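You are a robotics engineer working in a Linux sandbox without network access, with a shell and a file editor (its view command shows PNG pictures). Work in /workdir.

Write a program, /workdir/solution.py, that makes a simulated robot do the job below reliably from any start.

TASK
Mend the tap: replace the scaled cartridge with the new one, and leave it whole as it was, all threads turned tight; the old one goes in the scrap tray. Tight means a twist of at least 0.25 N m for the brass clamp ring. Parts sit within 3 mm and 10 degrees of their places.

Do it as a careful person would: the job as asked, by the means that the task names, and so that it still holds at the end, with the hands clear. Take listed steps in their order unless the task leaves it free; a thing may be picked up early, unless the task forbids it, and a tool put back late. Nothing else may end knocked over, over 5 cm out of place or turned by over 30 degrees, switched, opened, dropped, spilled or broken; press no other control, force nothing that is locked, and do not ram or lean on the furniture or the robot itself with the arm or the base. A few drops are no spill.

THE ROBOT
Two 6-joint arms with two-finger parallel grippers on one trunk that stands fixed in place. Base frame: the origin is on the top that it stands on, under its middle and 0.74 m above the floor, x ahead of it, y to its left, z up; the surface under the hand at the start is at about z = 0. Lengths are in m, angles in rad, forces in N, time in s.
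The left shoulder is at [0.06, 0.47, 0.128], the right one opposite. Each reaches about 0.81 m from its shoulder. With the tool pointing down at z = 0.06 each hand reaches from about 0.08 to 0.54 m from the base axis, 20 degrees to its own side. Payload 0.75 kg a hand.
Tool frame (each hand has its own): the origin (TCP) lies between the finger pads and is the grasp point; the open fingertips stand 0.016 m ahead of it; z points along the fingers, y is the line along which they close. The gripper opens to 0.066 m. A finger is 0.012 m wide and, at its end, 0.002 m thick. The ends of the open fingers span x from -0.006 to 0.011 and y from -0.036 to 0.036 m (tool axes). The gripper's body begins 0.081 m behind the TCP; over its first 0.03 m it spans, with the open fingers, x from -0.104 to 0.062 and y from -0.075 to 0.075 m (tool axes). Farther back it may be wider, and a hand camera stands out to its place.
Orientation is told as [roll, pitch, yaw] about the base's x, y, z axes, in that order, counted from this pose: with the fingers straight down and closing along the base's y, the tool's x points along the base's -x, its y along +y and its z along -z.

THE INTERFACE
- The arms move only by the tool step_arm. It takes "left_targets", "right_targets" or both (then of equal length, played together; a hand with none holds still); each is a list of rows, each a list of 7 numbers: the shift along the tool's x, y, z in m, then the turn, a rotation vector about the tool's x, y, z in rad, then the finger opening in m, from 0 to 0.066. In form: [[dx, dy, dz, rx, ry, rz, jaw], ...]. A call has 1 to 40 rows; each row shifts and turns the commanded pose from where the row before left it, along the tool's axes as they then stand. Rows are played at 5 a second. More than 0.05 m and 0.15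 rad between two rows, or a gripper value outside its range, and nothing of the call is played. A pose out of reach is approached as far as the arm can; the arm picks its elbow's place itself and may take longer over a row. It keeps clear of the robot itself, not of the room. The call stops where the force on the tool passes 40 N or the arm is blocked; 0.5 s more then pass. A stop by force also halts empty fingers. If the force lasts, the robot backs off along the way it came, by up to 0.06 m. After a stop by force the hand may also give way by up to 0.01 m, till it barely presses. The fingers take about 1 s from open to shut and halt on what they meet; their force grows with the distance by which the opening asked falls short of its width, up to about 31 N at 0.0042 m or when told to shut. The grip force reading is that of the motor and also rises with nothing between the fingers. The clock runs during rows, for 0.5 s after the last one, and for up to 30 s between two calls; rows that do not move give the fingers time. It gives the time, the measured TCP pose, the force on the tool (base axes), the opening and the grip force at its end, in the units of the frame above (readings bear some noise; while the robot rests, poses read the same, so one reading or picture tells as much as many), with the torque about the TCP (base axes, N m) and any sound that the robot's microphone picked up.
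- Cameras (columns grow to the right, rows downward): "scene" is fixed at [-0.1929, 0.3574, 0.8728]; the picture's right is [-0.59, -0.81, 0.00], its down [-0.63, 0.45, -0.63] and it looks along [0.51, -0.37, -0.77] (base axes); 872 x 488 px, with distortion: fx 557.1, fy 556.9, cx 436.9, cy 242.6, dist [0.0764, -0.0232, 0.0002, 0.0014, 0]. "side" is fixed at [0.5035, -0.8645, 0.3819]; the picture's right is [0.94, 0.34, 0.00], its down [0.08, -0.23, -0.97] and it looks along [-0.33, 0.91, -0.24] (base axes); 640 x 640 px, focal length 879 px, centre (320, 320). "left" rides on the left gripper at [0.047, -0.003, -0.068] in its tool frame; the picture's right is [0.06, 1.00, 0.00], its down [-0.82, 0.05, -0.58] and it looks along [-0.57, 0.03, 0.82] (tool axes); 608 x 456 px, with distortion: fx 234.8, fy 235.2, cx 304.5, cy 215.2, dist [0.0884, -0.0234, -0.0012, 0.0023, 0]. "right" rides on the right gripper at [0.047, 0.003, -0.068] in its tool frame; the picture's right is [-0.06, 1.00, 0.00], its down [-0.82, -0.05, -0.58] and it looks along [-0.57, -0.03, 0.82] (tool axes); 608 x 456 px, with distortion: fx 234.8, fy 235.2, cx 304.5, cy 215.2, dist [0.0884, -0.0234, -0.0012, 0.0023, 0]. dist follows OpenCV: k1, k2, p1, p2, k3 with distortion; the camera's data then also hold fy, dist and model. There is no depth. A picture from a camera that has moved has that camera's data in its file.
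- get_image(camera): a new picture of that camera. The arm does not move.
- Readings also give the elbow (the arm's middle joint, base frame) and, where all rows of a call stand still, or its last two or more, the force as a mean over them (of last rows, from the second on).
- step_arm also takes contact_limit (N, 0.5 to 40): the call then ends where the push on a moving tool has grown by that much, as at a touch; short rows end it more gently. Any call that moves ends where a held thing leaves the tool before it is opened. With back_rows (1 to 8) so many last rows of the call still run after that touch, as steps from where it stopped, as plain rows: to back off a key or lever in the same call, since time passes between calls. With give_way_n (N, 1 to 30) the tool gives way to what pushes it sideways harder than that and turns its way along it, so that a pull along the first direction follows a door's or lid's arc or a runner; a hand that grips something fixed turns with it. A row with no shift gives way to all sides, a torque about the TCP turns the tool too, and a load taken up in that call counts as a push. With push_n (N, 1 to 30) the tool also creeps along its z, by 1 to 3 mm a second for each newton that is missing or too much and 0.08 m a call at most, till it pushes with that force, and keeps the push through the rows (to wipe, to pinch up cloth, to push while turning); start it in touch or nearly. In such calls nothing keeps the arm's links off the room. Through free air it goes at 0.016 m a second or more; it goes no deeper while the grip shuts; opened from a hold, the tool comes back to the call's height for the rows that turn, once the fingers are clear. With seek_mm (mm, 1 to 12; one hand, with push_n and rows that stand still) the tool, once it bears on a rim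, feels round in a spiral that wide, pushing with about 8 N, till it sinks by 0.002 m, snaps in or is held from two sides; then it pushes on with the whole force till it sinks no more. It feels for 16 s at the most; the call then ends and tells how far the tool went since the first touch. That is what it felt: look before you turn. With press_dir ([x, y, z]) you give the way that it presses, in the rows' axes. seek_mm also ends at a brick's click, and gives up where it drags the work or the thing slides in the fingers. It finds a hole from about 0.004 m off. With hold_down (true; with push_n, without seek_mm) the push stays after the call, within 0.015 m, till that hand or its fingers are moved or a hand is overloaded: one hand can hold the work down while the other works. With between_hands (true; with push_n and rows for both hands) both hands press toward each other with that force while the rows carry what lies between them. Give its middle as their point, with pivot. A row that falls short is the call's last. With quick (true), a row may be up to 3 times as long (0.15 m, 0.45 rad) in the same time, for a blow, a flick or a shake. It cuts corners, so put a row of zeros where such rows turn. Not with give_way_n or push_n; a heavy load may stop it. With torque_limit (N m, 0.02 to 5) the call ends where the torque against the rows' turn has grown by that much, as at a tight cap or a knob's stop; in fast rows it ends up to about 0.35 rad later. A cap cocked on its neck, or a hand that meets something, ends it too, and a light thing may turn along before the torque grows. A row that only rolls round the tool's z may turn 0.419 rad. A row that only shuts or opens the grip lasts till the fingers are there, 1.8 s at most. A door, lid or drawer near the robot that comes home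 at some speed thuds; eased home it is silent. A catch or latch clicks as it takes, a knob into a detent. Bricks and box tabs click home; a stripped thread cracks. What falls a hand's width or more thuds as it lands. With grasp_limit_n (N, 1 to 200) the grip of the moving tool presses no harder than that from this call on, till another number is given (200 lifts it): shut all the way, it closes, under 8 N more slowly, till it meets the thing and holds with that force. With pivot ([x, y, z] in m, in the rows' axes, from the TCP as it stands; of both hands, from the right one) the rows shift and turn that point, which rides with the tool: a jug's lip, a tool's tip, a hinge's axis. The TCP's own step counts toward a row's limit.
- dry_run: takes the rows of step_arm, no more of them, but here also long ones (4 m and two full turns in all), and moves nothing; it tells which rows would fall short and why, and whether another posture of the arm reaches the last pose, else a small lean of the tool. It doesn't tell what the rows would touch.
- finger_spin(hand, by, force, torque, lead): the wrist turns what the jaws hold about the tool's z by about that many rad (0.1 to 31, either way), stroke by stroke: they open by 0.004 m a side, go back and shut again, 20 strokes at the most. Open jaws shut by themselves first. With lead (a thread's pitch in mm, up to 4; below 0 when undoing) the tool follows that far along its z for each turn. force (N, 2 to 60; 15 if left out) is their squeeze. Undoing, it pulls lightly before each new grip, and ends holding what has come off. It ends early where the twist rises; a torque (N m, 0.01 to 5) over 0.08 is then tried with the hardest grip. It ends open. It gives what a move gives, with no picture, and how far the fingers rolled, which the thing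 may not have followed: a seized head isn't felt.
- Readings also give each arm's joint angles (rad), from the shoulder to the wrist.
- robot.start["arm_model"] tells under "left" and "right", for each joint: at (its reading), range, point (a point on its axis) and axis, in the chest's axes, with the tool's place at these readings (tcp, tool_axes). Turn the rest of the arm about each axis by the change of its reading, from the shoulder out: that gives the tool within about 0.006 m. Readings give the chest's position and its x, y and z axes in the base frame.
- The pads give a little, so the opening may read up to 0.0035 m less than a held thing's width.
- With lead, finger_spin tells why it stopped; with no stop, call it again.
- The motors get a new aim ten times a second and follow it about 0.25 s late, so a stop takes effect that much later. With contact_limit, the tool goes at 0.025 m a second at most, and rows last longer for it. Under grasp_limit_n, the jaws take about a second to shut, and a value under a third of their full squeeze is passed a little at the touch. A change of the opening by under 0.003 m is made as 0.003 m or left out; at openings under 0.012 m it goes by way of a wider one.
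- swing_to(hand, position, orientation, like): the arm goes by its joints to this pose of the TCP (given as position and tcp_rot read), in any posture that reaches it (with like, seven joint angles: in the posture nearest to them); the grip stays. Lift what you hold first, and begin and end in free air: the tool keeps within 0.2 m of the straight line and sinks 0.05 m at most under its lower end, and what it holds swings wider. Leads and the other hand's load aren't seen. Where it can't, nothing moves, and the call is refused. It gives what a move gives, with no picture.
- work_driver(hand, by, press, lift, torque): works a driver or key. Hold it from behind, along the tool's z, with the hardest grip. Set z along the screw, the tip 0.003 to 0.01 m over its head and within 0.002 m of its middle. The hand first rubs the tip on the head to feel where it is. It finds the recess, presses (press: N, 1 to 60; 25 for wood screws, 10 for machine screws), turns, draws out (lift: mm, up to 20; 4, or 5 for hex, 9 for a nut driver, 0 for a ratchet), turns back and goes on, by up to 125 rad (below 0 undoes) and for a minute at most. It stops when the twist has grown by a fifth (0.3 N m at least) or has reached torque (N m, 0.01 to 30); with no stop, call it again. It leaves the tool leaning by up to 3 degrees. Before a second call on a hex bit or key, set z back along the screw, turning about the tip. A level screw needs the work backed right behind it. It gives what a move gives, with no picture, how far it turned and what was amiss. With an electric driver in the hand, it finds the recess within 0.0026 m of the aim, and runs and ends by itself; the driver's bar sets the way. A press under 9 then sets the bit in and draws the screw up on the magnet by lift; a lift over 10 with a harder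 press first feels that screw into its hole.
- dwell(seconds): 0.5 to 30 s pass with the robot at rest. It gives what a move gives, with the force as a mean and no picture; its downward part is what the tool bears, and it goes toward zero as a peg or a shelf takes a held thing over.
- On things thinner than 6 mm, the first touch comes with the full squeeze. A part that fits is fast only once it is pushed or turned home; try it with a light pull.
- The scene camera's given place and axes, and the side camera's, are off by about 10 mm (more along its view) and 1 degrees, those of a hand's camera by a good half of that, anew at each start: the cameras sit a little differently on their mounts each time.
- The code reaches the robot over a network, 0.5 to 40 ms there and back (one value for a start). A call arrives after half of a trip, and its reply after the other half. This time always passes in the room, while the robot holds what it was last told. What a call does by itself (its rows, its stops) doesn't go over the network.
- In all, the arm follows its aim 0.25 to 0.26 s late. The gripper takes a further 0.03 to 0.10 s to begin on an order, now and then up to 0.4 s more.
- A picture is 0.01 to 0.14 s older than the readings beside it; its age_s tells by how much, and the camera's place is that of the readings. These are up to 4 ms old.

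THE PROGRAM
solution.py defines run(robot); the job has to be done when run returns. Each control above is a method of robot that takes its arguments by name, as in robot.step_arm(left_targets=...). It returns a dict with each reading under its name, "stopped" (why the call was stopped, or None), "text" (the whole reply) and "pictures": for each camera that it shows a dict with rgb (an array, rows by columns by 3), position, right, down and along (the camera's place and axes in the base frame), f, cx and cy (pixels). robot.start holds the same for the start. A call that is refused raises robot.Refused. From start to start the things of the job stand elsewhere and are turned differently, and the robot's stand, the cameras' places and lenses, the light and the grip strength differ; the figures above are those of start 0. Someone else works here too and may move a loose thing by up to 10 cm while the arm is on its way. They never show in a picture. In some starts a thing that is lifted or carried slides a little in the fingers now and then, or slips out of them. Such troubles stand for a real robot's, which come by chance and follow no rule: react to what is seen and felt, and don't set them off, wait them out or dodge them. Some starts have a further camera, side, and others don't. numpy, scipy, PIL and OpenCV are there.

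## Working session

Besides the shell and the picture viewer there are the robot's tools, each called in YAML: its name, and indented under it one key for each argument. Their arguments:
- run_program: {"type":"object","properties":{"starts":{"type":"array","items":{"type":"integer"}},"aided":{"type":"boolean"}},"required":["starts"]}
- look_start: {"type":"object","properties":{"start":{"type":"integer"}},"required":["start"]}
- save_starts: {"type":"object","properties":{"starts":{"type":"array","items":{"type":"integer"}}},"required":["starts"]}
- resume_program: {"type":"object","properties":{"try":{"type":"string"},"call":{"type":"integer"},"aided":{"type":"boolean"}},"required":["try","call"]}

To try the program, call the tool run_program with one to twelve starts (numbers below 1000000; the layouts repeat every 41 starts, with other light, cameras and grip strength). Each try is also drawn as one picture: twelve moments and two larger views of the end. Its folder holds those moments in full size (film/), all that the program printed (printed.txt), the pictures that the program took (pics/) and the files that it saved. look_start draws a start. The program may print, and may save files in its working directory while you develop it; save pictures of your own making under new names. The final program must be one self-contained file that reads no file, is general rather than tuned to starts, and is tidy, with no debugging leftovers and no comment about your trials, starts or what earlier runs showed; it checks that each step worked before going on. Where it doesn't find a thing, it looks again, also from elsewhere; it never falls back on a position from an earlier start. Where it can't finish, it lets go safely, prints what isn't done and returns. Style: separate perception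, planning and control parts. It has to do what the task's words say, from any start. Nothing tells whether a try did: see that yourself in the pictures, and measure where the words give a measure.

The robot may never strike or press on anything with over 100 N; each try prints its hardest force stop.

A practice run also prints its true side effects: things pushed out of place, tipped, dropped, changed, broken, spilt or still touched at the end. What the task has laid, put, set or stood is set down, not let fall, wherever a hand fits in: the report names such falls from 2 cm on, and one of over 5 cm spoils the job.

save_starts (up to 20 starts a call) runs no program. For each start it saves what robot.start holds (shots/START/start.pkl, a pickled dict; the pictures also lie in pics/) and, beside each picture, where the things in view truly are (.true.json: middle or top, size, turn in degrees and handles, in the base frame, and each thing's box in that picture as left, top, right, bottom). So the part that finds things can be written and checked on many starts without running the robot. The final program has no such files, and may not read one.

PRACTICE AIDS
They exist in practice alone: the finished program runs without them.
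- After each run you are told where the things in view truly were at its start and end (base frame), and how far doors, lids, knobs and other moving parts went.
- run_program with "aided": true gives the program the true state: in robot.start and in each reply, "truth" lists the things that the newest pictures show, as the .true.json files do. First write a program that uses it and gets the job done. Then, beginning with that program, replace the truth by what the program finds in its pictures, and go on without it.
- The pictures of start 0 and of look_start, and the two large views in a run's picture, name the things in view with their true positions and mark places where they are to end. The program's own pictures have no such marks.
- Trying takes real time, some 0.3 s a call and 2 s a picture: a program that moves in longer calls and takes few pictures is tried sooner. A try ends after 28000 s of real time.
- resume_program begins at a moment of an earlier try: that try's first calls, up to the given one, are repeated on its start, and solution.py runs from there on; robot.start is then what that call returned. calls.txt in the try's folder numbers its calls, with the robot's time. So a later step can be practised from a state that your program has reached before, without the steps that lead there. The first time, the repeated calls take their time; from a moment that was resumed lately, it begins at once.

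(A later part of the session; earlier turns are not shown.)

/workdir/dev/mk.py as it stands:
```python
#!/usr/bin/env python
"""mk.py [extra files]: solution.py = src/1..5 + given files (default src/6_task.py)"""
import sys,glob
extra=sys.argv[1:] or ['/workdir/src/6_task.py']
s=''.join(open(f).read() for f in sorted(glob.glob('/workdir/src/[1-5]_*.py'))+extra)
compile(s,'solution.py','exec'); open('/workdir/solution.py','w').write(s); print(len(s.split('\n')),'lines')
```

```bash
cd /workdir && sed -n 245,295p runs/035_start212/dev.txt | cut -c1-260; cat dev/askew.py
```

```text
#462   _slide_on lever t=723
#462    _study tap t=723
#475      refit_in_place tap 0.51 moved [0.  0.3 0.1] yaw 0.1 tilt 0.1 lean 0.2 yaw -154.1 | true@475 [0.2, 0.03, 0.055] d=[-6  4  0] yaw -154.0 tilt 0 1.0s
#475      study tap 0.51 moved [0.  0.3 0.1] yaw 0.1 tilt 0.1 lean 0.2 yaw -154.1 | true@475 [0.2, 0.03, 0.055] d=[-6  4  0] yaw -154.0 tilt 0 1.3s
#475     plan lever L 0.71 w 42 lean 0 roll 8; standing lean 0 0.0s
#475     plan lever R 0.15 w 42 lean 0 roll -42; standing lean 0 0.0s
#481     refit_in_place tap 0.52 moved [ 0.6  0.  -0.2] yaw 0.2 tilt 0.5 lean 0.3 yaw -153.9 | true@481 [0.2, 0.03, 0.055] d=[-6  4 -1] yaw -154.0 tilt 0 0.2s
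#487     refit_in_place tap 0.50 moved [ 0.2 -0.8  0.3] yaw -0.1 tilt 0.1 lean 0.3 yaw -154.0 | true@487 [0.2, 0.03, 0.055] d=[-6  3  0] yaw -154.0 tilt 0 0.2s
#489     pinch lever 0.041 force 32.9
#490     HEARD pop
#490     press F=0 in tap [[0.2 0.3 3.7] mm, lean [0. 0.], yaw 0.5] w 0.041 Fz -10.0
#491     press F=0 in tap [[0.1 0.4 7.9] mm, lean [-0. -0.], yaw 0.4] w 0.041 Fz -9.3
#492     press F=0 in tap [[ 0.5  0.5 16.1] mm, lean [ 0.1 -0. ], yaw 0.5] w 0.041 Fz -9.6
#493     press F=0 in tap [[ 1.   0.8 23.9] mm, lean [-0.1 -0. ], yaw 0.5] w 0.041 Fz -10.3
#497     refit_held lever 0.50 moved [ 0.2  0.4 -0. ] yaw -0.3 tilt 1.1 lean 1.3 yaw -154.2 | true@497 [0.173, 0.084, 0.188] d=[-6  4  0] yaw -154.0 tilt 0 0.2s
#497     refit_in_place tap 0.61 moved [-0.2  0.9 -0.4] yaw 0.1 tilt 0.1 lean 0.2 yaw -153.9 | true@497 [0.2, 0.03, 0.055] d=[-6  4 -1] yaw -154.0 tilt 0 0.1s
#501     press F=-0 in tap [[ 0.1  0.2 13.1] mm, lean [-0.2 -0.1], yaw 0.1] w 0.041 Fz 5.7
#502     press F=-0 in tap [[-0.1  0.2 10.9] mm, lean [0.1 0. ], yaw 0.0] w 0.041 Fz 4.3
#503     press F=-0 in tap [[-0.5  0.1  8.1] mm, lean [0.1 0. ], yaw 0.0] w 0.041 Fz 7.3
#504     press F=-0 in tap [[-0.3  0.2  6.5] mm, lean [0.1 0. ], yaw -0.0] w 0.041 Fz 5.9
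#505    press F=-0 in tap [[-0.2  0.5  3.3] mm, lean [ 0.1 -0.1], yaw -0.1] w 0.041 Fz 4.7
#506    press F=-0 in tap [[-0.1  0.1  1.7] mm, lean [0.2 0.3], yaw -0.1] w 0.041 Fz 9.6
#507    press F=-0 in tap [[-0.2  0.2  1.7] mm, lean [0.3 0.3], yaw -0.1] w 0.041 Fz 4.1
#508    press F=-4 in tap [[-0.3  0.2  1.5] mm, lean [0.2 0.2], yaw -0.2] w 0.041 Fz 17.4
#509    press F=-8 in tap [[-0.4  0.4  1.4] mm, lean [0.2 0.2], yaw -0.2] w 0.041 Fz 19.4
#510    press F=-12 in tap [[-0.2  0.4  1.4] mm, lean [0.2 0.2], yaw -0.3] w 0.041 Fz 12.0
#511    press F=-16 in tap [[-0.2  0.5  1.2] mm, lean [0.4 0.1], yaw -0.1] w 0.041 Fz 22.9
#511   _leave_on_tap right t=789
#515     refit_in_place tap 0.41 moved [-1.2  2.1  0.2] yaw -0.2 tilt 0.4 lean 0.4 yaw -154.1 | true@515 [0.2, 0.03, 0.055] d=[-7  6  0] yaw -154.0 tilt 0 0.2s
#516    refit_twist lever 0.34 moved [-0.6  0.6 -1.2] yaw -0.6 tilt 0.1 lean 0.5 yaw -154.8 | true@516 [0.192, 0.049, 0.148] d=[-8  6  2] yaw -155.0 tilt 7 0.1s
#516   twist 0.7
#516   _press_top right lever . t=793
#521     press F=-0 z 179.5 w 0.0175 Fz 2.1
#522     press F=-0 z 179.3 w 0.0175 Fz 10.6
#523     press F=-4 z 179.2 w 0.0175 Fz 16.9
#524     press F=-8 z 179.2 w 0.0175 Fz 19.4
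#525     press F=-12 z 179.3 w 0.0175 Fz 11.3
#526     press F=-16 z 179.0 w 0.0175 Fz 10.3
#527     STOP step_arm stopped in row 2 (right hand): the force on the tool passed its limit at 40 N (the reading []
#527     HEARD snap
#528     press F=-20 z 178.3 w 0.0177 Fz 13.8
#532  PRINT The tap is mended.

# practice: the first aim at the tap is 2.2 mm off for every part, and the lever is once taken for askew
_hover = Team.hover; DONE = set()
def hover(s, arm, pose, height):
    if arm.load and height != 22 * MM and arm.load.name not in DONE:
        DONE.add(arm.load.name); a = (s.bench.tap.pose[0, 3] * 1e4 + 2 * len(DONE)) % 6.28
        s.bench.move(s.bench.tap, frame(2.2 * MM * rotation(a * Z) @ X) @ s.bench.tap.pose); say('PRACTICE offset', a)
    _hover(s, arm, pose, height)
Team.hover = hover
_gt = Scout.gauge_twist
def gt(s, arm, part):
    r = _gt(s, arm, part); say('twist %.1f' % np.degrees(r))
    if 'twist' not in DONE: DONE.add('twist'); return 6 * DEG
    return r
Scout.gauge_twist = gt
```

```bash
cd /workdir && cat src/5_control.py
```

```text
# ---------------------------------------------------------------------------------------------
# Control
# ---------------------------------------------------------------------------------------------

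Shot = namedtuple('Shot', 'data reading opening')


class Arm:
    """One arm with its gripper and camera, steered by its true joint angles.

    A joint's true angle is its reading plus an offset. The command has to lead the reading by a
    bias, which bears the weight, and by a trail in the way the joint moves, which overcomes its
    friction. Both are learnt on the go.
    """
    STIFFNESS = np.array([43, 265, 227, 10, 37, 10.4])          # N m per rad
    TRAILS = DEG * np.array([0.13, 1.0, 0.45, 0.12, 0.3, 0.3])

    def __init__(self, robot, side):
        start = robot.start
        self.robot, self.side = robot, side
        chest = frame_of_axes(start['chest position'], start['chest axes'])
        self.kinematics = Kinematics(start['arm_model'][side], chest)
        self.offsets, self.biases, self.trails = np.zeros(6), np.zeros(6), self.TRAILS
        self.jaw, self.table_colour, self.heard = OPEN, None, ''
        self.grip = None                          # the grip under way
        self.gate = None                          # the pose by which it has to leave the other hand
        self.pinched, self.load = None, None      # the part between the fingers, and the part once it is carried
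        self._read(start)
        camera = start['pictures'][side]
        self.mount = inverse(self.read_pose) @ frame_of_axes(
            camera['position'], [camera[key] for key in ('right', 'down', 'along')])
        self._command_anew()

    @property
    def joints(self):
        return self.reading + self.offsets

    @property
    def pose(self):
        return self.kinematics.forward(self.joints)

    @property
    def rolled(self):
        """How far the wrist is rolled from its middle, anticlockwise as seen from behind."""
        return -np.sign(self.kinematics.axes[5] @ self.kinematics.tool[:3, 2]) * self.joints[5]

    @property
    def points(self):
        """Points all over the hand and its load, in the tool frame."""
        if not self.load:
            return hand_skin(OPEN)
        return np.vstack([hand_skin(OPEN), transform(inverse(self.grip.pose), self.load.skin)])

    def shoot(self):
        return Shot(self.robot.get_image(camera=self.side)['pictures'][self.side], self.reading, self.opening)

    def picture(self, shot):
        tool = self.kinematics.forward(shot.reading + self.offsets)
        picture = Picture(shot.data, tool @ self.mount, self.table_colour)
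        picture.blank_fingers(tool, shot.opening)
        return picture

    def look(self):
        return self.picture(self.shoot())

    def _read(self, reply):
        axes = Rotation.from_euler('xyz', reply[self.side + '_tcp_rot']).as_matrix()
        self.read_pose = frame(reply[self.side + '_position'], axes @ HAND_DOWN[:3, :3])
        self.reading = self.kinematics.inverse(self.read_pose)
        self.opening, self.twist = reply[self.side + '_width'], reply[self.side + '_moment'][2]
        self.heard += reply.get('heard') or ''
        if self.load:
            self.load.pose = self.pose @ inverse(self.grip.pose)
        return reply

    def _command_anew(self):
        """Makes the commanded pose known again; rows only tell how it changes."""
        self.command, self.biases = self.read_pose, self.biases * [0, 1, 0, 0, 0, 0]
        angles = Rotation.from_matrix((self.command @ HAND_DOWN)[:3, :3]).as_euler('xyz')
        with suppress(self.robot.Refused):
            self._read(self.robot.swing_to(hand=self.side, position=self.command[:3, 3].tolist(),
                                           orientation=angles.tolist()))

    def _rows(self, start, poses):
        rows = []
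        for pose in poses:
            step = twist_of(inverse(start) @ pose)
            only_rolls = norm(step[[0, 1, 3, 4]]) < 1e-9
            count = int(max(norm(step[:3]) / 0.049, norm(step[3:]) / (0.41 if only_rolls else 0.149))) + 1
            stages = [between(start, pose, k / count) for k in range(count + 1)]
            rows += [[*twist_of(inverse(a) @ b).round(9).tolist(), float(self.jaw)] for a, b in zip(stages, stages[1:])]
            start = pose
        return rows

    def _play(self, poses, **options):
        """Commands these poses, a row each, and tells whether all were played."""
        rows, self.command = self._rows(self.command, poses), poses[-1]
        for first in range(0, len(rows), 40):
            reply = self._read(self.robot.step_arm(**{self.side + '_targets': rows[first:first + 40]}, **options))
            slipped = self.pinched and ('left the tool' in (reply['stopped'] or '') or not self._pinching())
            if slipped or reply['stopped'] or 'out of reach' in reply['text']:
                self._command_anew()
                if slipped:
                    part, self.pinched, self.load = self.pinched, None, None
                    part.fall()
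                    raise Trouble(f'the {part.name} slipped out of the fingers')
                return False
        return True

    def _pinching(self):
        return -5 * MM < self.opening - self.grip.width < 6 * MM

    def _follow(self, path, force=np.zeros(3), slack=0.25 * MM):
        """Follows a path of true joint angles, pressing with a force on what it meets.

        A joint with no more to do than the slack is left to its friction. Gives the way each
        joint was last driven, or None if the arm was stopped.
        """
        least = slack / np.maximum(norm(self.kinematics.levers(path[-1])), 0.08)
        idle = np.all(np.abs(np.array(path) - self.joints) < least, axis=0)
        here, senses, commands = self.joints, np.zeros(6), []
        for joints in path:
            joints = np.where(idle, self.joints, joints)
            moves = np.abs(joints - here) > 0.2 * least
            senses, here = np.where(moves, np.sign(joints - here), senses), np.where(moves, joints, here)
            load = self.kinematics.levers(joints) @ force / self.STIFFNESS
            command = joints - self.offsets + self.biases + senses * self.trails + load
            commands.append(self.kinematics.forward(np.clip(command, *(self.kinematics.limits + (DEG, -DEG)).T)))
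        return senses if self._play(commands + commands[-1:]) else None

    def move(self, pose, speed=0.15, **options):
        """Goes straight to the pose through free air."""
        self.trace(path_between(self.kinematics, self.joints, self.kinematics.inverse(pose), speed), **options)

    def swing(self, pose):
        """Goes to the pose by turning all joints evenly, which suits a wide turn of the hand."""
        goal = self.kinematics.inverse(pose)
        self.trace(np.linspace(self.joints, goal, int(np.abs(goal - self.joints).max() / 0.06) + 2)[1:])

    def trace(self, path, **options):
        """Follows a path of joint angles through free air, and learns from where it ends."""
        start = self.joints
        senses = self._follow(path, **options)
        if senses is None:
            raise Trouble(f'the {self.side} arm was stopped on its way')
        surprise = self.kinematics.inverse(self.command) - self.reading - self.biases - senses * self.trails
        surprise = np.clip(surprise * np.abs(senses), -DEG, DEG)
        self.biases = self.biases + 0.45 * surprise
        growth = 0.1 * senses * surprise * (np.abs(self.joints - start) > DEG)
        self.trails = np.clip(self.trails + growth, 0.6 * self.TRAILS, 1.5 * self.TRAILS)

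    def settle(self, pose, within=0.8 * MM, tries=5):
        """Goes to the pose through free air and corrects till it is there; its height matters less."""
        for _ in range(tries):
            miss = twist_of(inverse(pose) @ self.pose)[3:] * 0.05, (self.pose - pose)[:3, 3] * [1, 1, 0.4]
            if max(map(norm, miss)) < within:
                return
            self.move(pose, 0.08, slack=0.6 * within)

    def press(self, pose, force=np.zeros(3), speed=0.03):
        """Goes toward the pose and ends up pressing with the force, if something is in the way."""
        self._follow(path_between(self.kinematics, self.joints, self.kinematics.inverse(pose), speed), force)

    def relax(self, force=np.zeros(3)):
        """Leaves all joints to their friction, pressing with no more than the force."""
        self._follow([self.joints], force)

    def drive(self, goal, most):
        """Goes straight up or down to the goal, pressing ever harder where it sticks, up to a force.

        It ends at a snap. Tells whether it got there.
        """
        sense, force = np.sign((goal - self.pose)[2, 3]), 0
        left = abs((goal - self.pose)[2, 3])
        while left > 0.7 * MM and force <= most and 'snap' not in self.heard:
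            self.press(raised(goal, -sense * max(left - 4 * MM, -MM)), sense * force * Z)
            before, left = left, sense * (goal - self.pose)[2, 3]
            force += 4 * (before - left < MM)
        return left <= 0.7 * MM or 'snap' in self.heard

    def open_for(self, grip):
        """Has the fingers open for a grip during the next move."""
        self.grip, self.jaw = grip, grip.opening

    def pinch(self, part):
        """Shuts the fingers on the part."""
        self._set_fingers(0)
        if not self._pinching():
            part.doubt = NEARBY
            raise Trouble(f'the fingers missed the {part.name}')
        self.pinched = part

    def hold(self, part):
        """Takes the part up as the load; the fingers bring it to their middle."""
        self.pinch(part)
        pose = inverse(part.pose) @ self.pose
        aside = transform(inverse(pose) @ self.grip.pose, PINCH[2] * Z)[1]
        self.load, self.grip, self.heard = part, self.grip._replace(pose=pose @ frame(aside * Y)), ''

    def let_go(self):
        """Opens the fingers, leaning lightly on the part so as not to lift it."""
        self.pinched = self.load = None
        self.relax(-4 * Z)
        self._set_fingers(self.grip.opening)

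    def _set_fingers(self, opening):
        self.jaw = opening
        self._play([self.command] * 2)

    def withdraw(self, distance=45 * MM):
        """Lets go and backs off along the fingers."""
        if self.jaw == 0:
            self.let_go()
        self.grip = None
        self.move(backed_off(self.kinematics, self.pose, distance), 0.08)

    def roll(self, angle, rise=0.0, step=0.4, **options):
        """Rolls the wrist alone, anticlockwise as seen from behind, while it draws back by the rise."""
        count = int(abs(angle) / step) + 1
        return self._play([self.command @ upright(-rise * share * Z, -angle * share)
                           for share in np.arange(1, count + 1) / count], **options)


class Team:
    """The two arms. One keeps out of the way while the other works."""

    def __init__(self, robot, bench):
        self.bench, self.arms = bench, [Arm(robot, 'left'), Arm(robot, 'right')]
        bench.shoulders = [arm.kinematics.shoulder for arm in self.arms]

    def nearest(self, point):
        return min(self.arms, key=lambda arm: norm(point - arm.kinematics.shoulder))

    def other(self, arm):
        return self.arms[arm is self.arms[0]]

    def go(self, arm, pose):
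        """Takes the other arm out of the way and this one to the pose."""
        self.rest(self.other(arm))
        self.travel(arm, pose)

    def hover(self, arm, pose, height):
        """Brings the tool to rest straight above the pose."""
        above = leaned_into_reach(arm.kinematics, raised(pose, height))
        self.travel(arm, above)
        arm.settle(above, 2 * MM)

    def rest(self, arm):
        pose = rest_pose(arm.kinematics)
        if norm((pose - arm.pose)[:3, 3]) > 0.04:
            self.travel(arm, pose)

    def meet(self, arm, pose):
        """Swings the arm from its rest to a little behind a pose in mid-air."""
        self.rest(arm)
        arm.gate = pose @ frame(-0.1 * Z)
        arm.swing(arm.gate)

    def travel(self, arm, pose):
        """Takes the arm to the pose, over whatever stands on the table."""
        kinematics, gait = arm.kinematics, LADEN if arm.load else EMPTY
        if arm.gate is not None:
            gate, arm.gate = arm.gate, None
            arm.swing(gate)
            arm.swing(rest_pose(kinematics))
        first, *way = route(kinematics, Relief(self.bench, arm.load), arm.pose, pose, arm.points, gait)
        for leg in (path_between(kinematics, arm.joints, first, gait.speed), way,
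                    path_between(kinematics, way[-1], kinematics.inverse(pose), min(gait.speed, 0.08))):
            step = twist_of(inverse(arm.pose) @ kinematics.forward(leg[-1]))
            if norm(step[:3]) + 0.1 * norm(step[3:]) > 3 * MM:
                arm.trace(leg)


class Scout:
    """Takes the cameras round and keeps the beliefs about the bench up to date."""
    WORK_AREA = (GRID[..., 0] > 0.03) & (GRID[..., 0] < 0.52) & (np.abs(GRID[..., 1]) < 0.58)

    def __init__(self, team):
        self.team, self.bench, self.surveys, self.searches = team, team.bench, 0, 0

    def survey(self):
        """Looks over the table, calibrates the arms on the tap and finds the other things."""
        bench, arms = self.bench, self.team.arms
        shots = self._look_over_table()
        for arm in arms:
            arm.table_colour = find_table_colour([shot.data for shot in shots[arm]])
            mount, score = find_mount([shot.data for shot in shots[arm]], arm.mount, arm.table_colour)
            if score < 0.6:
                raise Trouble(f'the {arm.side} camera does not make out its fingers')
            arm.mount = mount
        fit = best_of(sight_tap(arm.picture(shot)) for arm in arms for shot in shots[arm])
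        if fit.score < 0.45:
            raise Trouble('the tap is not to be seen')
        taps = [self._calibrate(arm, levelled(fit.pose, DOTS_ON_TAP), shots[arm]) for arm in arms]
        angles, taps, miss = align([arm.kinematics for arm in arms], taps)
        if miss > 8:
            raise Trouble('the arms see the tap in different places')
        for arm, angle in zip(arms, angles):
            arm.offsets[0] += angle
        bench.put_whole_tap(between(*taps, 0.5))
        pictures = [arm.picture(shot).without(WHOLE_TAP[1:], bench.tap.pose) for arm in arms for shot in shots[arm]]
        for thing in (bench.tray, bench.board, bench.new):
            fit = rummage(pictures, thing, self.WORK_AREA)
            if fit.score > FOUND:
                thing.pose, thing.doubt = fit.pose, CLOSE
        bench.clear = clear_table(pictures, [thing for thing in bench.things if thing.pose is not None])

    def _look_over_table(self):
        shots = {arm: [] for arm in self.team.arms}
        for arm in self.team.arms:
            arm.jaw = OPEN
            for pose in vantage_points(arm.kinematics, self.surveys % 3):
                self.team.go(arm, pose)
                shots[arm].append(arm.shoot())
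< truncated lines 317-429 >
...doubt, NEARBY)
            return
        bench.move(thing, fit.pose)
        thing.doubt = 0
        bench.clear |= widened(footprint(transform(thing.pose, thing.skin)), 25 * MM) > 0
        if thing in bench.parts and bench.is_on_tap(thing):
            bench.put_on_tap(thing)


class Porter:
    """Picks parts up, carries them and sets them down."""

    def __init__(self, scout):
        self.scout, self.team, self.bench = scout, scout.team, scout.bench

    def fetch(self, part, grips, goals, most_lean=60 * DEG):
        """Takes the part in a grip that suits a goal, standing it up first if need be. Gives the arm."""
        for _ in range(3):
            arm = self._take(part, grips, lambda arm, relief: self._delivering(arm, relief, goals(), most_lean))
            if arm:
                return arm
            self.park(part)
            part.doubt = CLOSE
        raise NoWay(f'no grip on the {part.name} suits its goal')

    def park(self, part):
        """Stands the part on the table, by way of the other hand if it has to be turned over."""
        def standing_up(arm, relief):
            return self._delivering(arm, relief, self._parking(arm, relief, part, part.rests[:1]), 50 * DEG)

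        def handing_over(arm, _):
            giver, taker = arm.kinematics, self.team.other(arm).kinematics
            return lambda grip, _: 0 if plan_handover(giver, taker, part, grip).grip else np.inf

        arm = self._take(part, all_grips(part), standing_up)
        if not arm:
            giver = self._take(part, all_grips(part), handing_over)
            if not giver:
                part.doubt = NEARBY
                raise NoWay(f'the {part.name} cannot be gripped where it is')
            arm = self._hand_over(giver)
        self.put_aside(arm)

    @staticmethod
    def _delivering(arm, relief, goals, most_lean):
        return lambda grip, bound: plan_delivery(arm.kinematics, relief, grip, goals, most_lean, bound).cost

    def _parking(self, arm, relief, part, rests):
        tap, tray = self.bench.tap.pose[:3, 3], self.bench.tray
        user = self.team.nearest(tray.centre if part is self.bench.old and not tray.doubt else tap)
        return parking_goals(arm.kinematics, relief, part, rests, tap - 0.18 * outward(user.kinematics, tap))

    def _take(self, part, grips, sequel):
        """Grips the part by the cheaper of the arms' plans and pulls it off the tap. Gives the arm, if any."""
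        self.scout.find(part)
        relief = Relief(self.bench, part)
        plans = {arm: plan_pick(arm.kinematics, relief, part, grips, sequel(arm, relief)) for arm in self.team.arms}
        arm = min(plans, key=lambda arm: plans[arm].cost)
        grip = plans[arm].grip
        if grip is None:
            return None
        arm.open_for(grip)
        self.bench.snags.append(part.pose @ grip.pose)
        self.team.go(arm, backed_off(arm.kinematics, part.pose @ grip.pose))
        for _ in range(2):
            self.scout.check(arm, part)
            arm.settle(part.pose @ grip.pose)
        arm.hold(part)
        self.bench.snags.pop()
        if part in self.bench.riders:
            self.pull_off(arm)
        return arm

    def pull_off(self, arm):
        """Pulls the load clear of the tap. If it sticks, it is left as it was."""
        part, tool, pose = arm.load, arm.pose, arm.load.pose
        self.bench.riders = [rider for rider in self.bench.riders if rider is not part]
        if not arm.drive(raised(tool, max(part.entry - self.bench.height_of(part), 0) + 5 * MM), part.pull):
            arm.press(tool)
            arm.withdraw()
            part.pose = pose
            self.bench.riders.append(part)
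            raise Trouble(f'the {part.name} does not come off')

    def _hand_over(self, giver):
        """Passes the load to the other hand in mid-air. Gives that arm."""
        part, taker = giver.load, self.team.other(giver)
        _, grip, pose = plan_handover(giver.kinematics, taker.kinematics, part, giver.grip)
        if grip is None:
            raise Trouble(f'the {part.name} cannot be turned over')
        self.team.meet(giver, pose @ giver.grip.pose)
        giver.move(pose @ giver.grip.pose, LADEN.speed)
        self.scout.look_past_load(giver)
        taker.open_for(grip)
        self.team.meet(taker, part.pose @ grip.pose)
        for back in (45 * MM, 0, 0):
            fit = refit_offered([taker.look()], part)
            if fit.score < FOUND:
                raise Trouble(f'the {taker.side} camera does not make out the {part.name}')
            part.pose = fit.pose
            taker.settle(part.pose @ grip.pose @ frame(-back * Z), 1.2 * MM)
        taker.hold(part)
        giver.withdraw(0.1)
        return taker

    def choose_goal(self, arm, goals):
        """The pose of the cheapest goal for the load."""
        goal = plan_delivery(arm.kinematics, Relief(self.bench, arm.load), arm.grip, goals).pose
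        if goal is None:
            raise NoWay(f'there is no place to put the {arm.load.name}')
        return goal

    def peek(self, arm, goal, height):
        """Carries the load to where the camera sees the place of its goal."""
        self.team.go(arm, peeking(arm.kinematics, Relief(self.bench, arm.load), goal @ arm.grip.pose, height))

    def put_aside(self, arm):
        """Sets the load down where there is room; from a little higher if the fingers are in the way."""
        goals = self._parking(arm, Relief(self.bench, arm.load), arm.load, arm.load.rests)
        goal = self.choose_goal(arm, goals + [Goal(cost + 8, raised(pose, 8 * MM)) for cost, pose in goals])
        self.team.go(arm, raised(goal @ arm.grip.pose, 25 * MM))
        self.scout.look_past_load(arm)
        self.set_down(arm, goal)

    def set_down(self, arm, goal):
        part, tool = arm.load, goal @ arm.grip.pose
        self.team.hover(arm, tool, 22 * MM)
        arm.settle(raised(tool, 8 * MM), 1.5 * MM)
        arm.press(raised(tool, -2 * MM))
        arm.let_go()
        part.pose = frame((part.pose - goal)[:3, 3] * [1, 1, 0]) @ goal
        arm.withdraw()
        self.scout.check(arm, part)


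class Fitter:
    """The work on the tap. Each public method can be begun again after trouble."""
    HARDEST = 32                                  # N, for pushing a part home
    PLAY = 3 * MM                                 # of a part's height as it is felt or seen
    SWEEP = 162 * DEG                             # the wrist's roll to either side in a stroke
    RISE = 1.5 * MM * SWEEP / np.pi               # of the clamp ring in a stroke
    THREAD = 5 * MM                               # its rise till it is free

    def __init__(self, porter):
        self.porter, self.scout, self.team, self.bench = porter, porter.scout, porter.team, porter.bench
        self.refits = 0

    def take_off(self, part):
        self.scout.find(part)
        if part is self.bench.ring and part in self.bench.riders:
            self.porter.put_aside(self._unscrew())
        elif part.centre[2] > LOW_TRAVEL:
            self.porter.park(part)

    def scrap(self, part):
        """Sets the part down in the tray."""
        tray = self.bench.tray

        def goals():
            return [Goal(3 * rank, pose) for rank, rest in enumerate(part.rests)
                    for pose in spun_round(tray.pose[:3, 3] * [1, 1, 0] + TRAY_FLOOR * Z, rest)]

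        self.scout.find(tray)
        try:
            arm = self.porter.fetch(part, all_grips(part), goals)
        except NoWay:
            if self.bench.is_in_tray(part):
                return
            raise
        goal, planned = self.porter.choose_goal(arm, goals()), tray.centre
        self.porter.peek(arm, goal, 70 * MM)
        self.scout.check(arm, tray)
        self.porter.set_down(arm, frame((tray.centre - planned) * [1, 1, 0]) @ goal)

    def fit_cartridge(self):
        """Sets the new cartridge in, twisting it till its lug finds the slot, and sees that it is down."""
        bench, new = self.bench, self.bench.new
        arm, aim = self._slide_on(new)
        for twist in np.array([0, 4, -4, 8, -8, 12, -12]) * DEG:
            arm.drive(raised(turn(twist * Z, new.centre) @ aim, -self.PLAY), new.drag)
            if bench.height_of(new) < self.PLAY:
                break
            arm.relax()
        else:
            self._back_out(arm, 'does not go home')
        self._leave_on_tap(arm)
        self.scout.gauge_height(arm, new)
        if bench.height_of(new) > self.PLAY:
            raise Trouble(f'the {new.name} stands too high')

    def snap_on(self, part):
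        """Slides the part on and presses it till it snaps in; from above, if the grip is not enough.

        One that has twisted in the fingers is fitted again, with less force in the grip.
        """
        arm, aim = self._slide_on(part)
        arm.drive(raised(aim, -self.PLAY), self.HARDEST / (1 + self.refits))
        self._leave_on_tap(arm)
        if part.is_long and self.scout.gauge_twist(arm, part) > min(4 + 2 * self.refits, 9) * DEG:
            self.refits += 1
            raise Trouble(f'the {part.name} sits askew')
        if 'snap' not in arm.heard:
            self._press_top(arm, part, aim[:3, :3])
        if 'snap' not in arm.heard:
            raise Trouble(f'the {part.name} does not snap in')

    def fit_ring(self):
        ring = self.bench.ring
        self.scout.find(ring)
        if ring not in self.bench.riders or self.bench.height_of(ring) > ring.well_on:
            arm, aim = self._slide_on(ring)
            arm.drive(aim, 0)
            self._leave_on_tap(arm)
        self._tighten(self._screw_down())

    def clear_hands(self):
        """Leaves the hands empty and clear, without letting anything fall."""
        for arm in sorted(self.team.arms, key=lambda arm: arm.load is not None):
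            if arm.load and self.bench.is_on_tap(arm.load):
                self._leave_on_tap(arm)
            elif arm.load:
                part = arm.load
                self.porter.put_aside(arm)
                part.doubt = CLOSE
            elif arm.grip:
                arm.withdraw()

    def _press_top(self, arm, part, axes):
        """Presses on a part with both fingertips, well inside its rim."""
        top = transform(self.bench.seat(part), 2 * part.middle)
        tool, arm.jaw = frame(top, axes) @ frame(-TIPS), 2 * part.radius - 25 * MM
        arm.settle(raised(tool, 20 * MM), 1.5 * MM)
        arm.settle(raised(tool, 10 * MM))
        arm.drive(raised(tool, -2 * self.PLAY), self.HARDEST)
        arm.withdraw()

    def _back_out(self, arm, complaint):
        """Takes a part that will not fit off the tap again; it is pushed a little harder the next time."""
        part = arm.load
        part.drag = min(part.drag + 4, part.pull)
        self.porter.pull_off(arm)
        raise Trouble(f'the {part.name} {complaint}')

    def _slide_on(self, part):
        """Brings the part well onto the tap. Gives the arm and the tool's pose with the part home."""
        bench = self.bench
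        arm = self.porter.fetch(part, body_grips(part, part.tap_hold), lambda: [Goal(0, bench.seat(part))], 22 * DEG)
        top = max(solid.vertices[:, 2].max() for solid in bench.tap_shape()) - part.seat[2, 3]
        self.porter.peek(arm, bench.seat(part), top + 25 * MM)
        self.scout.check(arm, bench.tap)
        self.team.hover(arm, bench.seat(part) @ arm.grip.pose, top + 10 * MM)
        for hop in hops():
            aim = frame(hop) @ bench.seat(part) @ arm.grip.pose
            arm.settle(raised(aim, part.entry + 4 * MM))
            if arm.drive(raised(aim, part.well_on), part.drag):
                return arm, aim
            self.scout.look_past_load(arm)
        self._back_out(arm, 'does not go on')

    def _leave_on_tap(self, arm):
        part = arm.load
        arm.let_go()
        self.bench.put_on_tap(part)
        arm.withdraw()
        self.scout.check(arm, part)

    def _ring_pose(self, arm, roll):
        ring = self.bench.ring
        return hand_pose(arm.kinematics, transform(ring.pose, ring.tap_hold * Z), roll=roll, in_tool=PINCH[2] * Z)

    def _reach_ring(self, roll):
        ring, tap = self.bench.ring, self.bench.tap
        self.scout.find(tap)
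        arm = self.team.nearest(tap.centre)
        arm.open_for(Grip(0, inverse(ring.pose) @ self._ring_pose(arm, roll), 2 * ring.radius))
        self.team.go(arm, backed_off(arm.kinematics, self._ring_pose(arm, roll)))
        for _ in range(2):
            self.scout.check(arm, tap)
            arm.settle(self._ring_pose(arm, roll))
        return arm

    def _regrip_ring(self, arm, roll):
        """Opens the fingers, rolls the wrist back and pinches the ring again."""
        if arm.jaw == 0:
            arm.let_go()
            arm.roll(roll - arm.rolled)
            arm.settle(self._ring_pose(arm, roll), 1.2 * MM)
        arm.pinch(self.bench.ring)
        arm.relax()

    def _unscrew(self):
        """Undoes the clamp ring and lifts it off. Gives the arm."""
        bench, ring = self.bench, self.bench.ring
        arm = self._reach_ring(-self.SWEEP)
        for _ in range(max(2, int((self.THREAD - bench.height_of(ring)) / self.RISE) + 1)):
            self._regrip_ring(arm, -self.SWEEP)
            arm.roll(2 * self.SWEEP, self.RISE)
            ring.pose = raised(ring.pose, min(self.RISE, self.THREAD - bench.height_of(ring)))
        arm.hold(ring)
        self.porter.pull_off(arm)
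        return arm

    def _screw_down(self):
        """Turns the clamp ring till it is snug. Gives the arm."""
        bench, ring = self.bench, self.bench.ring
        ring.pose = raised(ring.pose, min(self.THREAD - bench.height_of(ring), 0))
        arm = self._reach_ring(self.SWEEP)
        for _ in range(8):
            self._regrip_ring(arm, self.SWEEP)
            arm.press(raised(arm.pose, -MM), -3 * Z)
            snug = not arm.roll(-2 * self.SWEEP, -self.RISE, step=0.1, torque_limit=0.25)
            share = (self.SWEEP - arm.rolled) / (2 * self.SWEEP)
            ring.pose = raised(ring.pose, -min(share * self.RISE, bench.height_of(ring)))
            if snug and bench.height_of(ring) > self.THREAD / 2:
                arm.withdraw()
                self.porter.put_aside(self._unscrew())
                raise Trouble('the clamp ring binds in the thread')
            if snug:
                ring.pose = raised(ring.pose, -bench.height_of(ring))
                return arm
        raise Trouble('the clamp ring does not take the thread')

    def _tighten(self, arm):
        """Turns on till the twist is well above what is asked for, friction in the wrist included."""
        self._regrip_ring(arm, 0)
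        peak = 0
        for _ in range(30):
            arm.roll(-1.5 * DEG)
            peak = max(peak, arm.twist)
            if peak > 0.62:
                break
        arm.withdraw()
        if peak < 0.48:
            raise Trouble('the clamp ring does not get tight')
```

```bash
cd /workdir && cat src/6_task.py src/4_planning.py
```

```text
# ---------------------------------------------------------------------------------------------
# The job
# ---------------------------------------------------------------------------------------------

ATTEMPTS = 7


def persist(step, fitter, refusal):
    """Carries out a step, beginning it again after trouble. Tells whether it came off."""
    for _ in range(ATTEMPTS):
        try:
            fitter.clear_hands()
            step()
            return True
        except (Trouble, refusal) as trouble:
            print(f'Trouble: {trouble}.')
            fitter.scout.distrust_tap()
    return False


def run(robot):
    bench = Bench()
    team = Team(robot, bench)
    scout = Scout(team)
    fitter = Fitter(Porter(scout))
    steps = [('survey the table', scout.survey),
             ('take off the lever', lambda: fitter.take_off(bench.lever)),
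             ('take off the dome', lambda: fitter.take_off(bench.dome)),
             ('take off the clamp ring', lambda: fitter.take_off(bench.ring)),
             ('put the scaled cartridge in the scrap tray', lambda: fitter.scrap(bench.old)),
             ('fit the new cartridge', fitter.fit_cartridge),
             ('screw the clamp ring tight', fitter.fit_ring),
             ('fit the dome', lambda: fitter.snap_on(bench.dome)),
             ('fit the lever', lambda: fitter.snap_on(bench.lever))]
    while steps and persist(steps[0][1], fitter, robot.Refused):
        del steps[0]
    persist(lambda: [team.rest(arm) for arm in team.arms], fitter, robot.Refused)
    print('Not done: ' + '; '.join(name for name, _ in steps) + '.' if steps else 'The tap is mended.')


# ---------------------------------------------------------------------------------------------
# Planning
# ---------------------------------------------------------------------------------------------

ROW_TIME = 0.2
LEAST_BEND, EASY_BEND = 17 * DEG, 50 * DEG        # of the elbow; a stretched arm is hard to steer
JOINT_MARGIN = 6 * DEG
TRUNK, SHOULDER = 0.03, 0.09                      # their radii
MEETING = np.array([0.22, 0, 0.3])                # where one hand passes a part to the other
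LOW_TRAVEL = 0.085                                # above any loose part
TALL = 0.28


def in_reach(kinematics, pose, bend=LEAST_BEND):
    joints = kinematics.inverse(pose)
    low, high = kinematics.limits.T
    return (joints[2] > bend and abs(joints[3]) < 110 * DEG and joints[4] > 20 * DEG
            and np.all((joints > low + JOINT_MARGIN) & (joints < high - JOINT_MARGIN)))


def outward(kinematics, point):
    """The level direction from the shoulder to the point."""
    return unit((point - kinematics.shoulder) * [1, 1, 0])


def hand_pose(kinematics, point, lean=0.0, roll=0.0, sideways=0.0, in_tool=(0, 0, 0)):
    """The tool's pose with a point of its own frame at the given point.

    The fingers point down, leaning away from the shoulder and sideways, and the wrist is rolled
    anticlockwise from its middle.
    """
    out = outward(kinematics, point)
    axes = (rotation(np.arctan2(out[1], out[0]) * Z) @ rotation(sideways * X) @ rotation(-lean * Y)
            @ rotation(roll * Z) @ HAND_DOWN[:3, :3])
    return frame(point - axes @ in_tool, axes)


def leaned_into_reach(kinematics, pose, point=None, bend=LEAST_BEND):
    """The pose, leaned outward about a point no more than the arm needs to reach it."""
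    point = pose[:3, 3] if point is None else point
    axis = np.cross(outward(kinematics, point), Z)
    for lean in np.arange(0, 80, 2) * DEG:
        leaned = turn(axis * lean, point) @ pose
        if kinematics.inverse(leaned)[2] > bend:
            return leaned
    raise NoWay('a place is out of reach')


def path_between(kinematics, start, end, speed):
    """Joint angles, row by row, along a straight line; the wrist rolls within its range."""
    first, last = (kinematics.forward(np.r_[joints[:5], 0]) for joints in (start, end))
    step = twist_of(inverse(first) @ last)
    count = int(max(norm(step[:3]) / (speed * ROW_TIME), (norm(step[3:]) + abs(end[5] - start[5])) / 0.11)) + 1
    even = np.arange(1, count + 1) / count
    shares = (even + even**2 * (3 - 2 * even)) / 2
    return [np.r_[kinematics.inverse(between(first, last, share))[:5], start[5] + share * (end[5] - start[5])]
            for share in shares]


def rest_pose(kinematics):
    return next(vantage_points(kinematics, 0))


def vantage_points(kinematics, attempt):
    """Poses high over the arm's half of the table; other ones for each attempt."""
    side = np.sign(kinematics.shoulder[1])
    for y, lean, roll in ((0.42, 0, 0), (0.42, 0, 110), (0.42, 0, -110),
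                          (0.17, 0, -110), (0.17, 25, 0), (0.17, 0, 110)):
        point = np.array([0.255 - 0.03 * attempt, side * (y + 0.03 * attempt), 0.32])
        pose = hand_pose(kinematics, point, lean * DEG, side * (roll + 25 * attempt) * DEG)
        yield leaned_into_reach(kinematics, pose)


def views_of_tap(kinematics, tap, attempt):
    """Poses from which the camera sees the lever's dots and the plate, with the wrist well varied."""
    point = transform(tap, 0.11 * Z)
    for lean, sideways, roll in DEG * np.array([
            (0, 0, -120), (15, 0, -60), (10, 18, -20), (0, 0, 20), (10, -18, 60), (0, 0, 110), (20, 10, 145),
            (15, 15, 80), (-10, -10, 0), (10, -15, -40), (10, 15, -90), (15, -10, -145),
            (20, -15, 120), (0, 10, 45), (20, 5, -110), (0, -10, -75)]):
        pose = hand_pose(kinematics, point, lean, roll * (1 - 0.1 * attempt), sideways, in_tool=(0.012, 0, 0.135))
        yield leaned_into_reach(kinematics, pose, point, bend=0.45)


def views_of(kinematics, relief, point, distance, twist):
    """Poses with the point in clear view beyond the fingertips, from five sides."""
    leans = np.array([0, 20, -20, 40, -40]) * DEG
    ways = sorted(product(np.arange(0, 0.2, 0.015), leans, leans), key=lambda way: way[0] + 0.15 * np.hypot(*way[1:]))
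    for roll in np.arange(-2, 3) * 70 * DEG + twist:
        for extra, lean, sideways in ways:
            pose = hand_pose(kinematics, point, lean, roll, sideways, in_tool=(0.01, 0, distance + extra))
            pose = leaned_into_reach(kinematics, pose, point)
            if in_reach(kinematics, pose) and relief.gap(kinematics, pose, hand_skin(OPEN), wide=True) > 0.015:
                yield pose
                break


def backed_off(kinematics, tool, distance=45 * MM):
    return leaned_into_reach(kinematics, tool @ frame(-distance * Z))


def peeking(kinematics, relief, tool, height):
    """The tool raised and set aside, so that the camera sees past its load to the place below."""
    for shift in (39 * MM, 26 * MM, 13 * MM, 0):
        pose = leaned_into_reach(kinematics, frame(height * Z - shift * unit(tool[:3, 0] * [1, 1, 0])) @ tool)
        if relief.gap(kinematics, pose, hand_skin(OPEN), wide=True) > 0.005:
            break
    return pose


class Relief:
    """How high each cell of the table is built up. Unknown things are taken to be tall, and to lean back."""

    def __init__(self, bench, leave_out=None):
        front = np.maximum.accumulate(np.where(bench.clear, GRID[..., 0], -1), axis=0)
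        heights = np.where(bench.clear, 0, widened(np.minimum(1.7 * (GRID[..., 0] - front), TALL), 12 * MM))
        heights[norm(GRID) < TRUNK] = 1
        for shoulder in bench.shoulders:
            heights[norm((GRID - shoulder)[..., :2]) < SHOULDER] = TALL
        for thing in bench.things:
            if thing.pose is not None and thing is not leave_out:
                points = transform(thing.pose, thing.skin)
                np.maximum.at(heights, cells_of(points), points[:, 2])
        self.exact = cv2.morphologyEx(heights, cv2.MORPH_CLOSE, None)
        self.wide, self.snags = widened(self.exact, 12 * MM), bench.snags

    def gap(self, kinematics, tool, points, wide=False):
        """How far the forearm and these points of the tool frame stay above everything."""
        joints = kinematics.chain(kinematics.inverse(tool))[1]
        points = np.vstack([transform(tool, points), np.linspace(joints[2], joints[4], 20) - 0.05 * Z])
        return np.min(points[:, 2] - (self.wide if wide else self.exact)[cells_of(points)])


# How the hand travels: its speed, how far it stays above the table and above things, and its
# rise in a row. A load is carried slowly and no higher than it has to be.
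Gait = namedtuple('Gait', 'speed height margin climb')
EMPTY, LADEN = Gait(0.12, LOW_TRAVEL, 12 * MM, 0), Gait(0.06, 0, 18 * MM, 16 * MM)


def route(kinematics, relief, start, goal, points, gait):
    """Joint angles, row by row, from above the start to above the goal, that keep the tool's points clear."""
    def lack(pose):
        return max(gait.height - transform(pose, points)[:, 2].min(),
                   gait.margin - relief.gap(kinematics, pose, points, wide=True))

    low, high = sorted([start[2, 3], goal[2, 3]])
    ends = [kinematics.like(raised(pose, low - pose[2, 3]), kinematics.inverse(pose)) for pose in (start, goal)]
    path = [ends[0], *path_between(kinematics, *ends, gait.speed)]
    track = list(map(kinematics.forward, path))
    rows = np.arange(len(track))
    slopes = gait.climb * np.maximum(np.abs(rows - rows[:, None]) - 1, 0)
    for detour in np.outer((0, 0.05, 0.1), np.sin(np.pi * rows / rows[-1])):
        needs = np.r_[start[2, 3], np.zeros(len(rows) - 2), goal[2, 3]]
        with suppress(NoWay):
            while needs.max() < high + 0.32:
                heights = np.max(needs - slopes, 1)
                way = [leaned_into_reach(kinematics, frame((ahead, 0, height - pose[2, 3])) @ pose)
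                       for pose, ahead, height in zip(track, detour, heights)]
                lacks = np.array(list(map(lack, way)))
                if lacks.max() <= 0:
                    return list(map(kinematics.like, way, path))
                needs = np.where(lacks > 0, heights + lacks + 2 * MM, needs)
    raise NoWay('there is no clear way')


class Grip(namedtuple('Grip', 'cost pose width spare', defaults=[18 * MM])):
    """The tool's pose in a part's frame, the part's width there, and how much wider the fingers open."""

    @property
    def opening(self):
        return min(OPEN, self.width + self.spare)

    @property
    def skin(self):
        return hand_skin(self.opening)


# A goal is a pose for a part with its cost; a plan adds the grip and all the costs of the way.
Goal = namedtuple('Goal', 'cost pose')
Plan = namedtuple('Plan', 'cost grip pose')


def cheapest(options):
    return min(options, key=lambda option: option.cost, default=Plan(np.inf, None, None))


def grips_at(part, site, cost):
    """The grips from all round a site."""
    for pitch in np.arange(-180, 180, 10) * DEG:
        pose = site.pose @ turn(pitch * Y) @ HAND_DOWN @ frame(-PINCH)
        x, y, z = transform(inverse(pose), part.skin).T
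        bulge = np.abs(y[(np.abs(x - PINCH[0]) < 11 * MM) & (z < 17 * MM)]).max() - site.width / 2
        if bulge < 4 * MM and z.min() > -55 * MM:
            overhang = 8 * max(x.max() - part.radius, 0) + 3 * np.abs(y).max()
            yield Grip(cost + (bulge > 0.5 * MM) + overhang, pose, site.width)


@cache
def body_grips(part, hold):
    return [grip for azimuth in np.arange(0, 360, 15) * DEG
            for grip in grips_at(part, Site(upright(hold * Z, azimuth), 2 * part.radius), 0)]


@cache
def all_grips(part):
    """All the ways to grip a part; each also with the mere fingertips and little room to spare."""
    grips = [grip for hold in sorted({part.table_hold, part.tap_hold}) for grip in body_grips(part, hold)]
    for site in part.sites:
        grips += grips_at(part, site, 2 + 30 * norm(site.pose[:3, 3] - part.heart))
    return grips + [Grip(grip.cost + 1.5, grip.pose @ frame(-4 * MM * Z), grip.width, 9 * MM) for grip in grips]


def slant(tool):
    """The cost of the tool's lean; it counts double where the fingers do not close level."""
    return (lean_of(tool @ HAND_DOWN)**2 + tool[2, 1]**2) / (30 * DEG)**2


def strain(kinematics, relief, tool, points):
    """The cost of holding the tool there; it is infinite out of reach or too close to something."""
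    above = raised(tool, 35 * MM)
    if not (in_reach(kinematics, tool) and in_reach(kinematics, above)
            and relief.gap(kinematics, tool, points) > 1.5 * MM):
        return np.inf
    stretch = max(1 - kinematics.inverse(above)[2] / EASY_BEND, 0)
    snags = sum(norm(twist_of(inverse(tool) @ snag) * np.repeat([25, 1], 3)) < 0.5 for snag in relief.snags)
    cramped = relief.gap(kinematics, tool, points, wide=True) < 0
    return slant(tool) + 6 * stretch**2 + 0.06 * kinematics.inverse(tool)[5]**2 + 0.5 * cramped + snags


def plan_delivery(kinematics, relief, grip, goals, most_lean=np.pi, bound=np.inf):
    """The cheapest goal for a part in this grip; those that cannot beat the bound are passed over."""
    best = cheapest([])
    for cost, pose in goals:
        tool = pose @ grip.pose
        if lean_of(tool @ HAND_DOWN) <= most_lean and cost + slant(tool) < min(best.cost, bound, 20):
            best = cheapest([best, Plan(cost + strain(kinematics, relief, tool, grip.skin), grip, pose)])
    return best


def plan_pick(kinematics, relief, part, grips, sequel):
    """The cheapest grip on the part where it lies. The sequel gives the cost of what follows, up to a bound."""
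    best = cheapest([])
    for grip in sorted(grips, key=lambda grip: grip.cost + slant(part.pose @ grip.pose)):
        if grip.cost + slant(part.pose @ grip.pose) >= min(best.cost, 10):
            break
        cost = grip.cost + strain(kinematics, relief, part.pose @ grip.pose, grip.skin)
        if cost < best.cost:
            best = cheapest([best, Plan(cost + sequel(grip, best.cost - cost), grip, part.pose)])
    return best


@cache
def standing_grips(part):
    """The grips in which a part can be stood on the table, the cheapest first."""
    grips = [grip._replace(cost=grip.cost + slant(part.rests[0] @ grip.pose)) for grip in all_grips(part)]
    return sorted((grip for grip in grips
                   if grip.cost < 5 and transform(part.rests[0] @ grip.pose, grip.skin)[:, 2].min() > 2.5 * MM),
                  key=lambda grip: grip.cost)


def plan_handover(giver, taker, part, held):
    """A pose in mid-air at which the taker gets a grip on the part that can stand it up."""
    hand, across = KDTree(transform(held.pose, held.skin)), unit(taker.shoulder - giver.shoulder)
    best = cheapest([])
    for grip in standing_grips(part):
        if grip.cost + 1.5 >= best.cost:
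            break
        if np.isfinite(hand.query(transform(grip.pose, grip.skin), distance_upper_bound=9 * MM)[0]).any():
            continue
        facing = Rotation.align_vectors([across], [(held.pose - grip.pose)[:3, 2]])[0].as_matrix()
        for spin in np.arange(0, 360, 15) * DEG:
            pose = frame(MEETING, rotation(spin * across) @ facing) @ frame(-part.middle)
            hands = (giver, pose @ held.pose), (taker, pose @ grip.pose)
            total = grip.cost + 0.15 * sum(slant(tool) for _, tool in hands)
            if total < best.cost and all(in_reach(arm, tool @ frame(-back * Z))
                                         for arm, tool in hands for back in (0, 0.1)):
                best = Plan(total, grip, pose)
    return best


def spun_round(point, pose):
    return [upright(point, yaw) @ pose for yaw in np.arange(0, 360, 30) * DEG]


def parking_goals(kinematics, relief, part, rests, wish):
    """Ways to lay the part on the table with room all round it, close to a wished place."""
    room, headroom = depth_in(relief.exact < 2 * MM), depth_in(relief.exact < LOW_TRAVEL)
    span = norm((GRID - kinematics.shoulder)[..., :2])
    handy = (span > 0.2) & (span < 0.5) & (GRID[..., 0] > 0.08) & (norm(GRID) > 0.16)
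    costs = np.where(handy, 50 * np.maximum(0.065 - room, 0) + 30 * np.maximum(0.12 - headroom, 0)
                     + 5 * norm(GRID - wish), np.inf)
    goals = []
    for _ in range(4):
        cell = np.unravel_index(np.argmin(costs), costs.shape)
        goals += [Goal(costs[cell] + 6 * (rank > 0), pose)
                  for rank, rest in enumerate(rests) for pose in spun_round(GRID[cell], rest)
                  if room[cells_of(transform(pose, part.skin))].min() > 0.02]
        costs[norm(GRID - GRID[cell]) < 0.05] = np.inf
    return goals


def hops():
    """Level offsets at which to try a fit, the nearest first."""
    yield np.zeros(3)
    for radius, count in ((1.4 * MM, 6), (2.8 * MM, 10)):
        for angle in np.arange(count) * 2 * np.pi / count:
            yield radius * rotation(angle * Z) @ X
```

```bash
cd /workdir && python dev/mk.py && rm -rf dev/src_v036 && cp -r src dev/src_v036 && cp solution.py dev/solution_v036.py && awk 'length>120' solution.py | wc -l && grep -n -i -E "truth|debug|open\(|pickle|trial|TODO|say\(" solution.py; head -40 solution.py; python -m pyflakes solution.py 2>&1 | head
```

```text
2245 lines
0
"""Mend a mixer tap: swap its scaled cartridge for the new one and put it together again.

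The file has five parts: geometry, the shapes of the things, perception, planning and control.
The job at the end strings them together. Poses are 4 x 4 matrices in the base frame.
"""
from collections import namedtuple
from contextlib import suppress
from copy import copy
from functools import cache
from itertools import product

import cv2
import numpy as np
from scipy.spatial import ConvexHull, KDTree
from scipy.spatial.transform import Rotation

MM = 0.001
DEG = np.pi / 180
X, Y, Z = np.eye(3)


class Trouble(Exception):
    """A step did not come off."""


class NoWay(Trouble):
    """No motion can be planned that does what is wanted."""


# ---------------------------------------------------------------------------------------------
# Geometry
# ---------------------------------------------------------------------------------------------

def rotation(vector):
    return cv2.Rodrigues(np.asarray(vector, float))[0]


def rotation_vector(matrix):
    return Rotation.from_matrix(matrix).as_rotvec()
python3.13: No module named pyflakes
```

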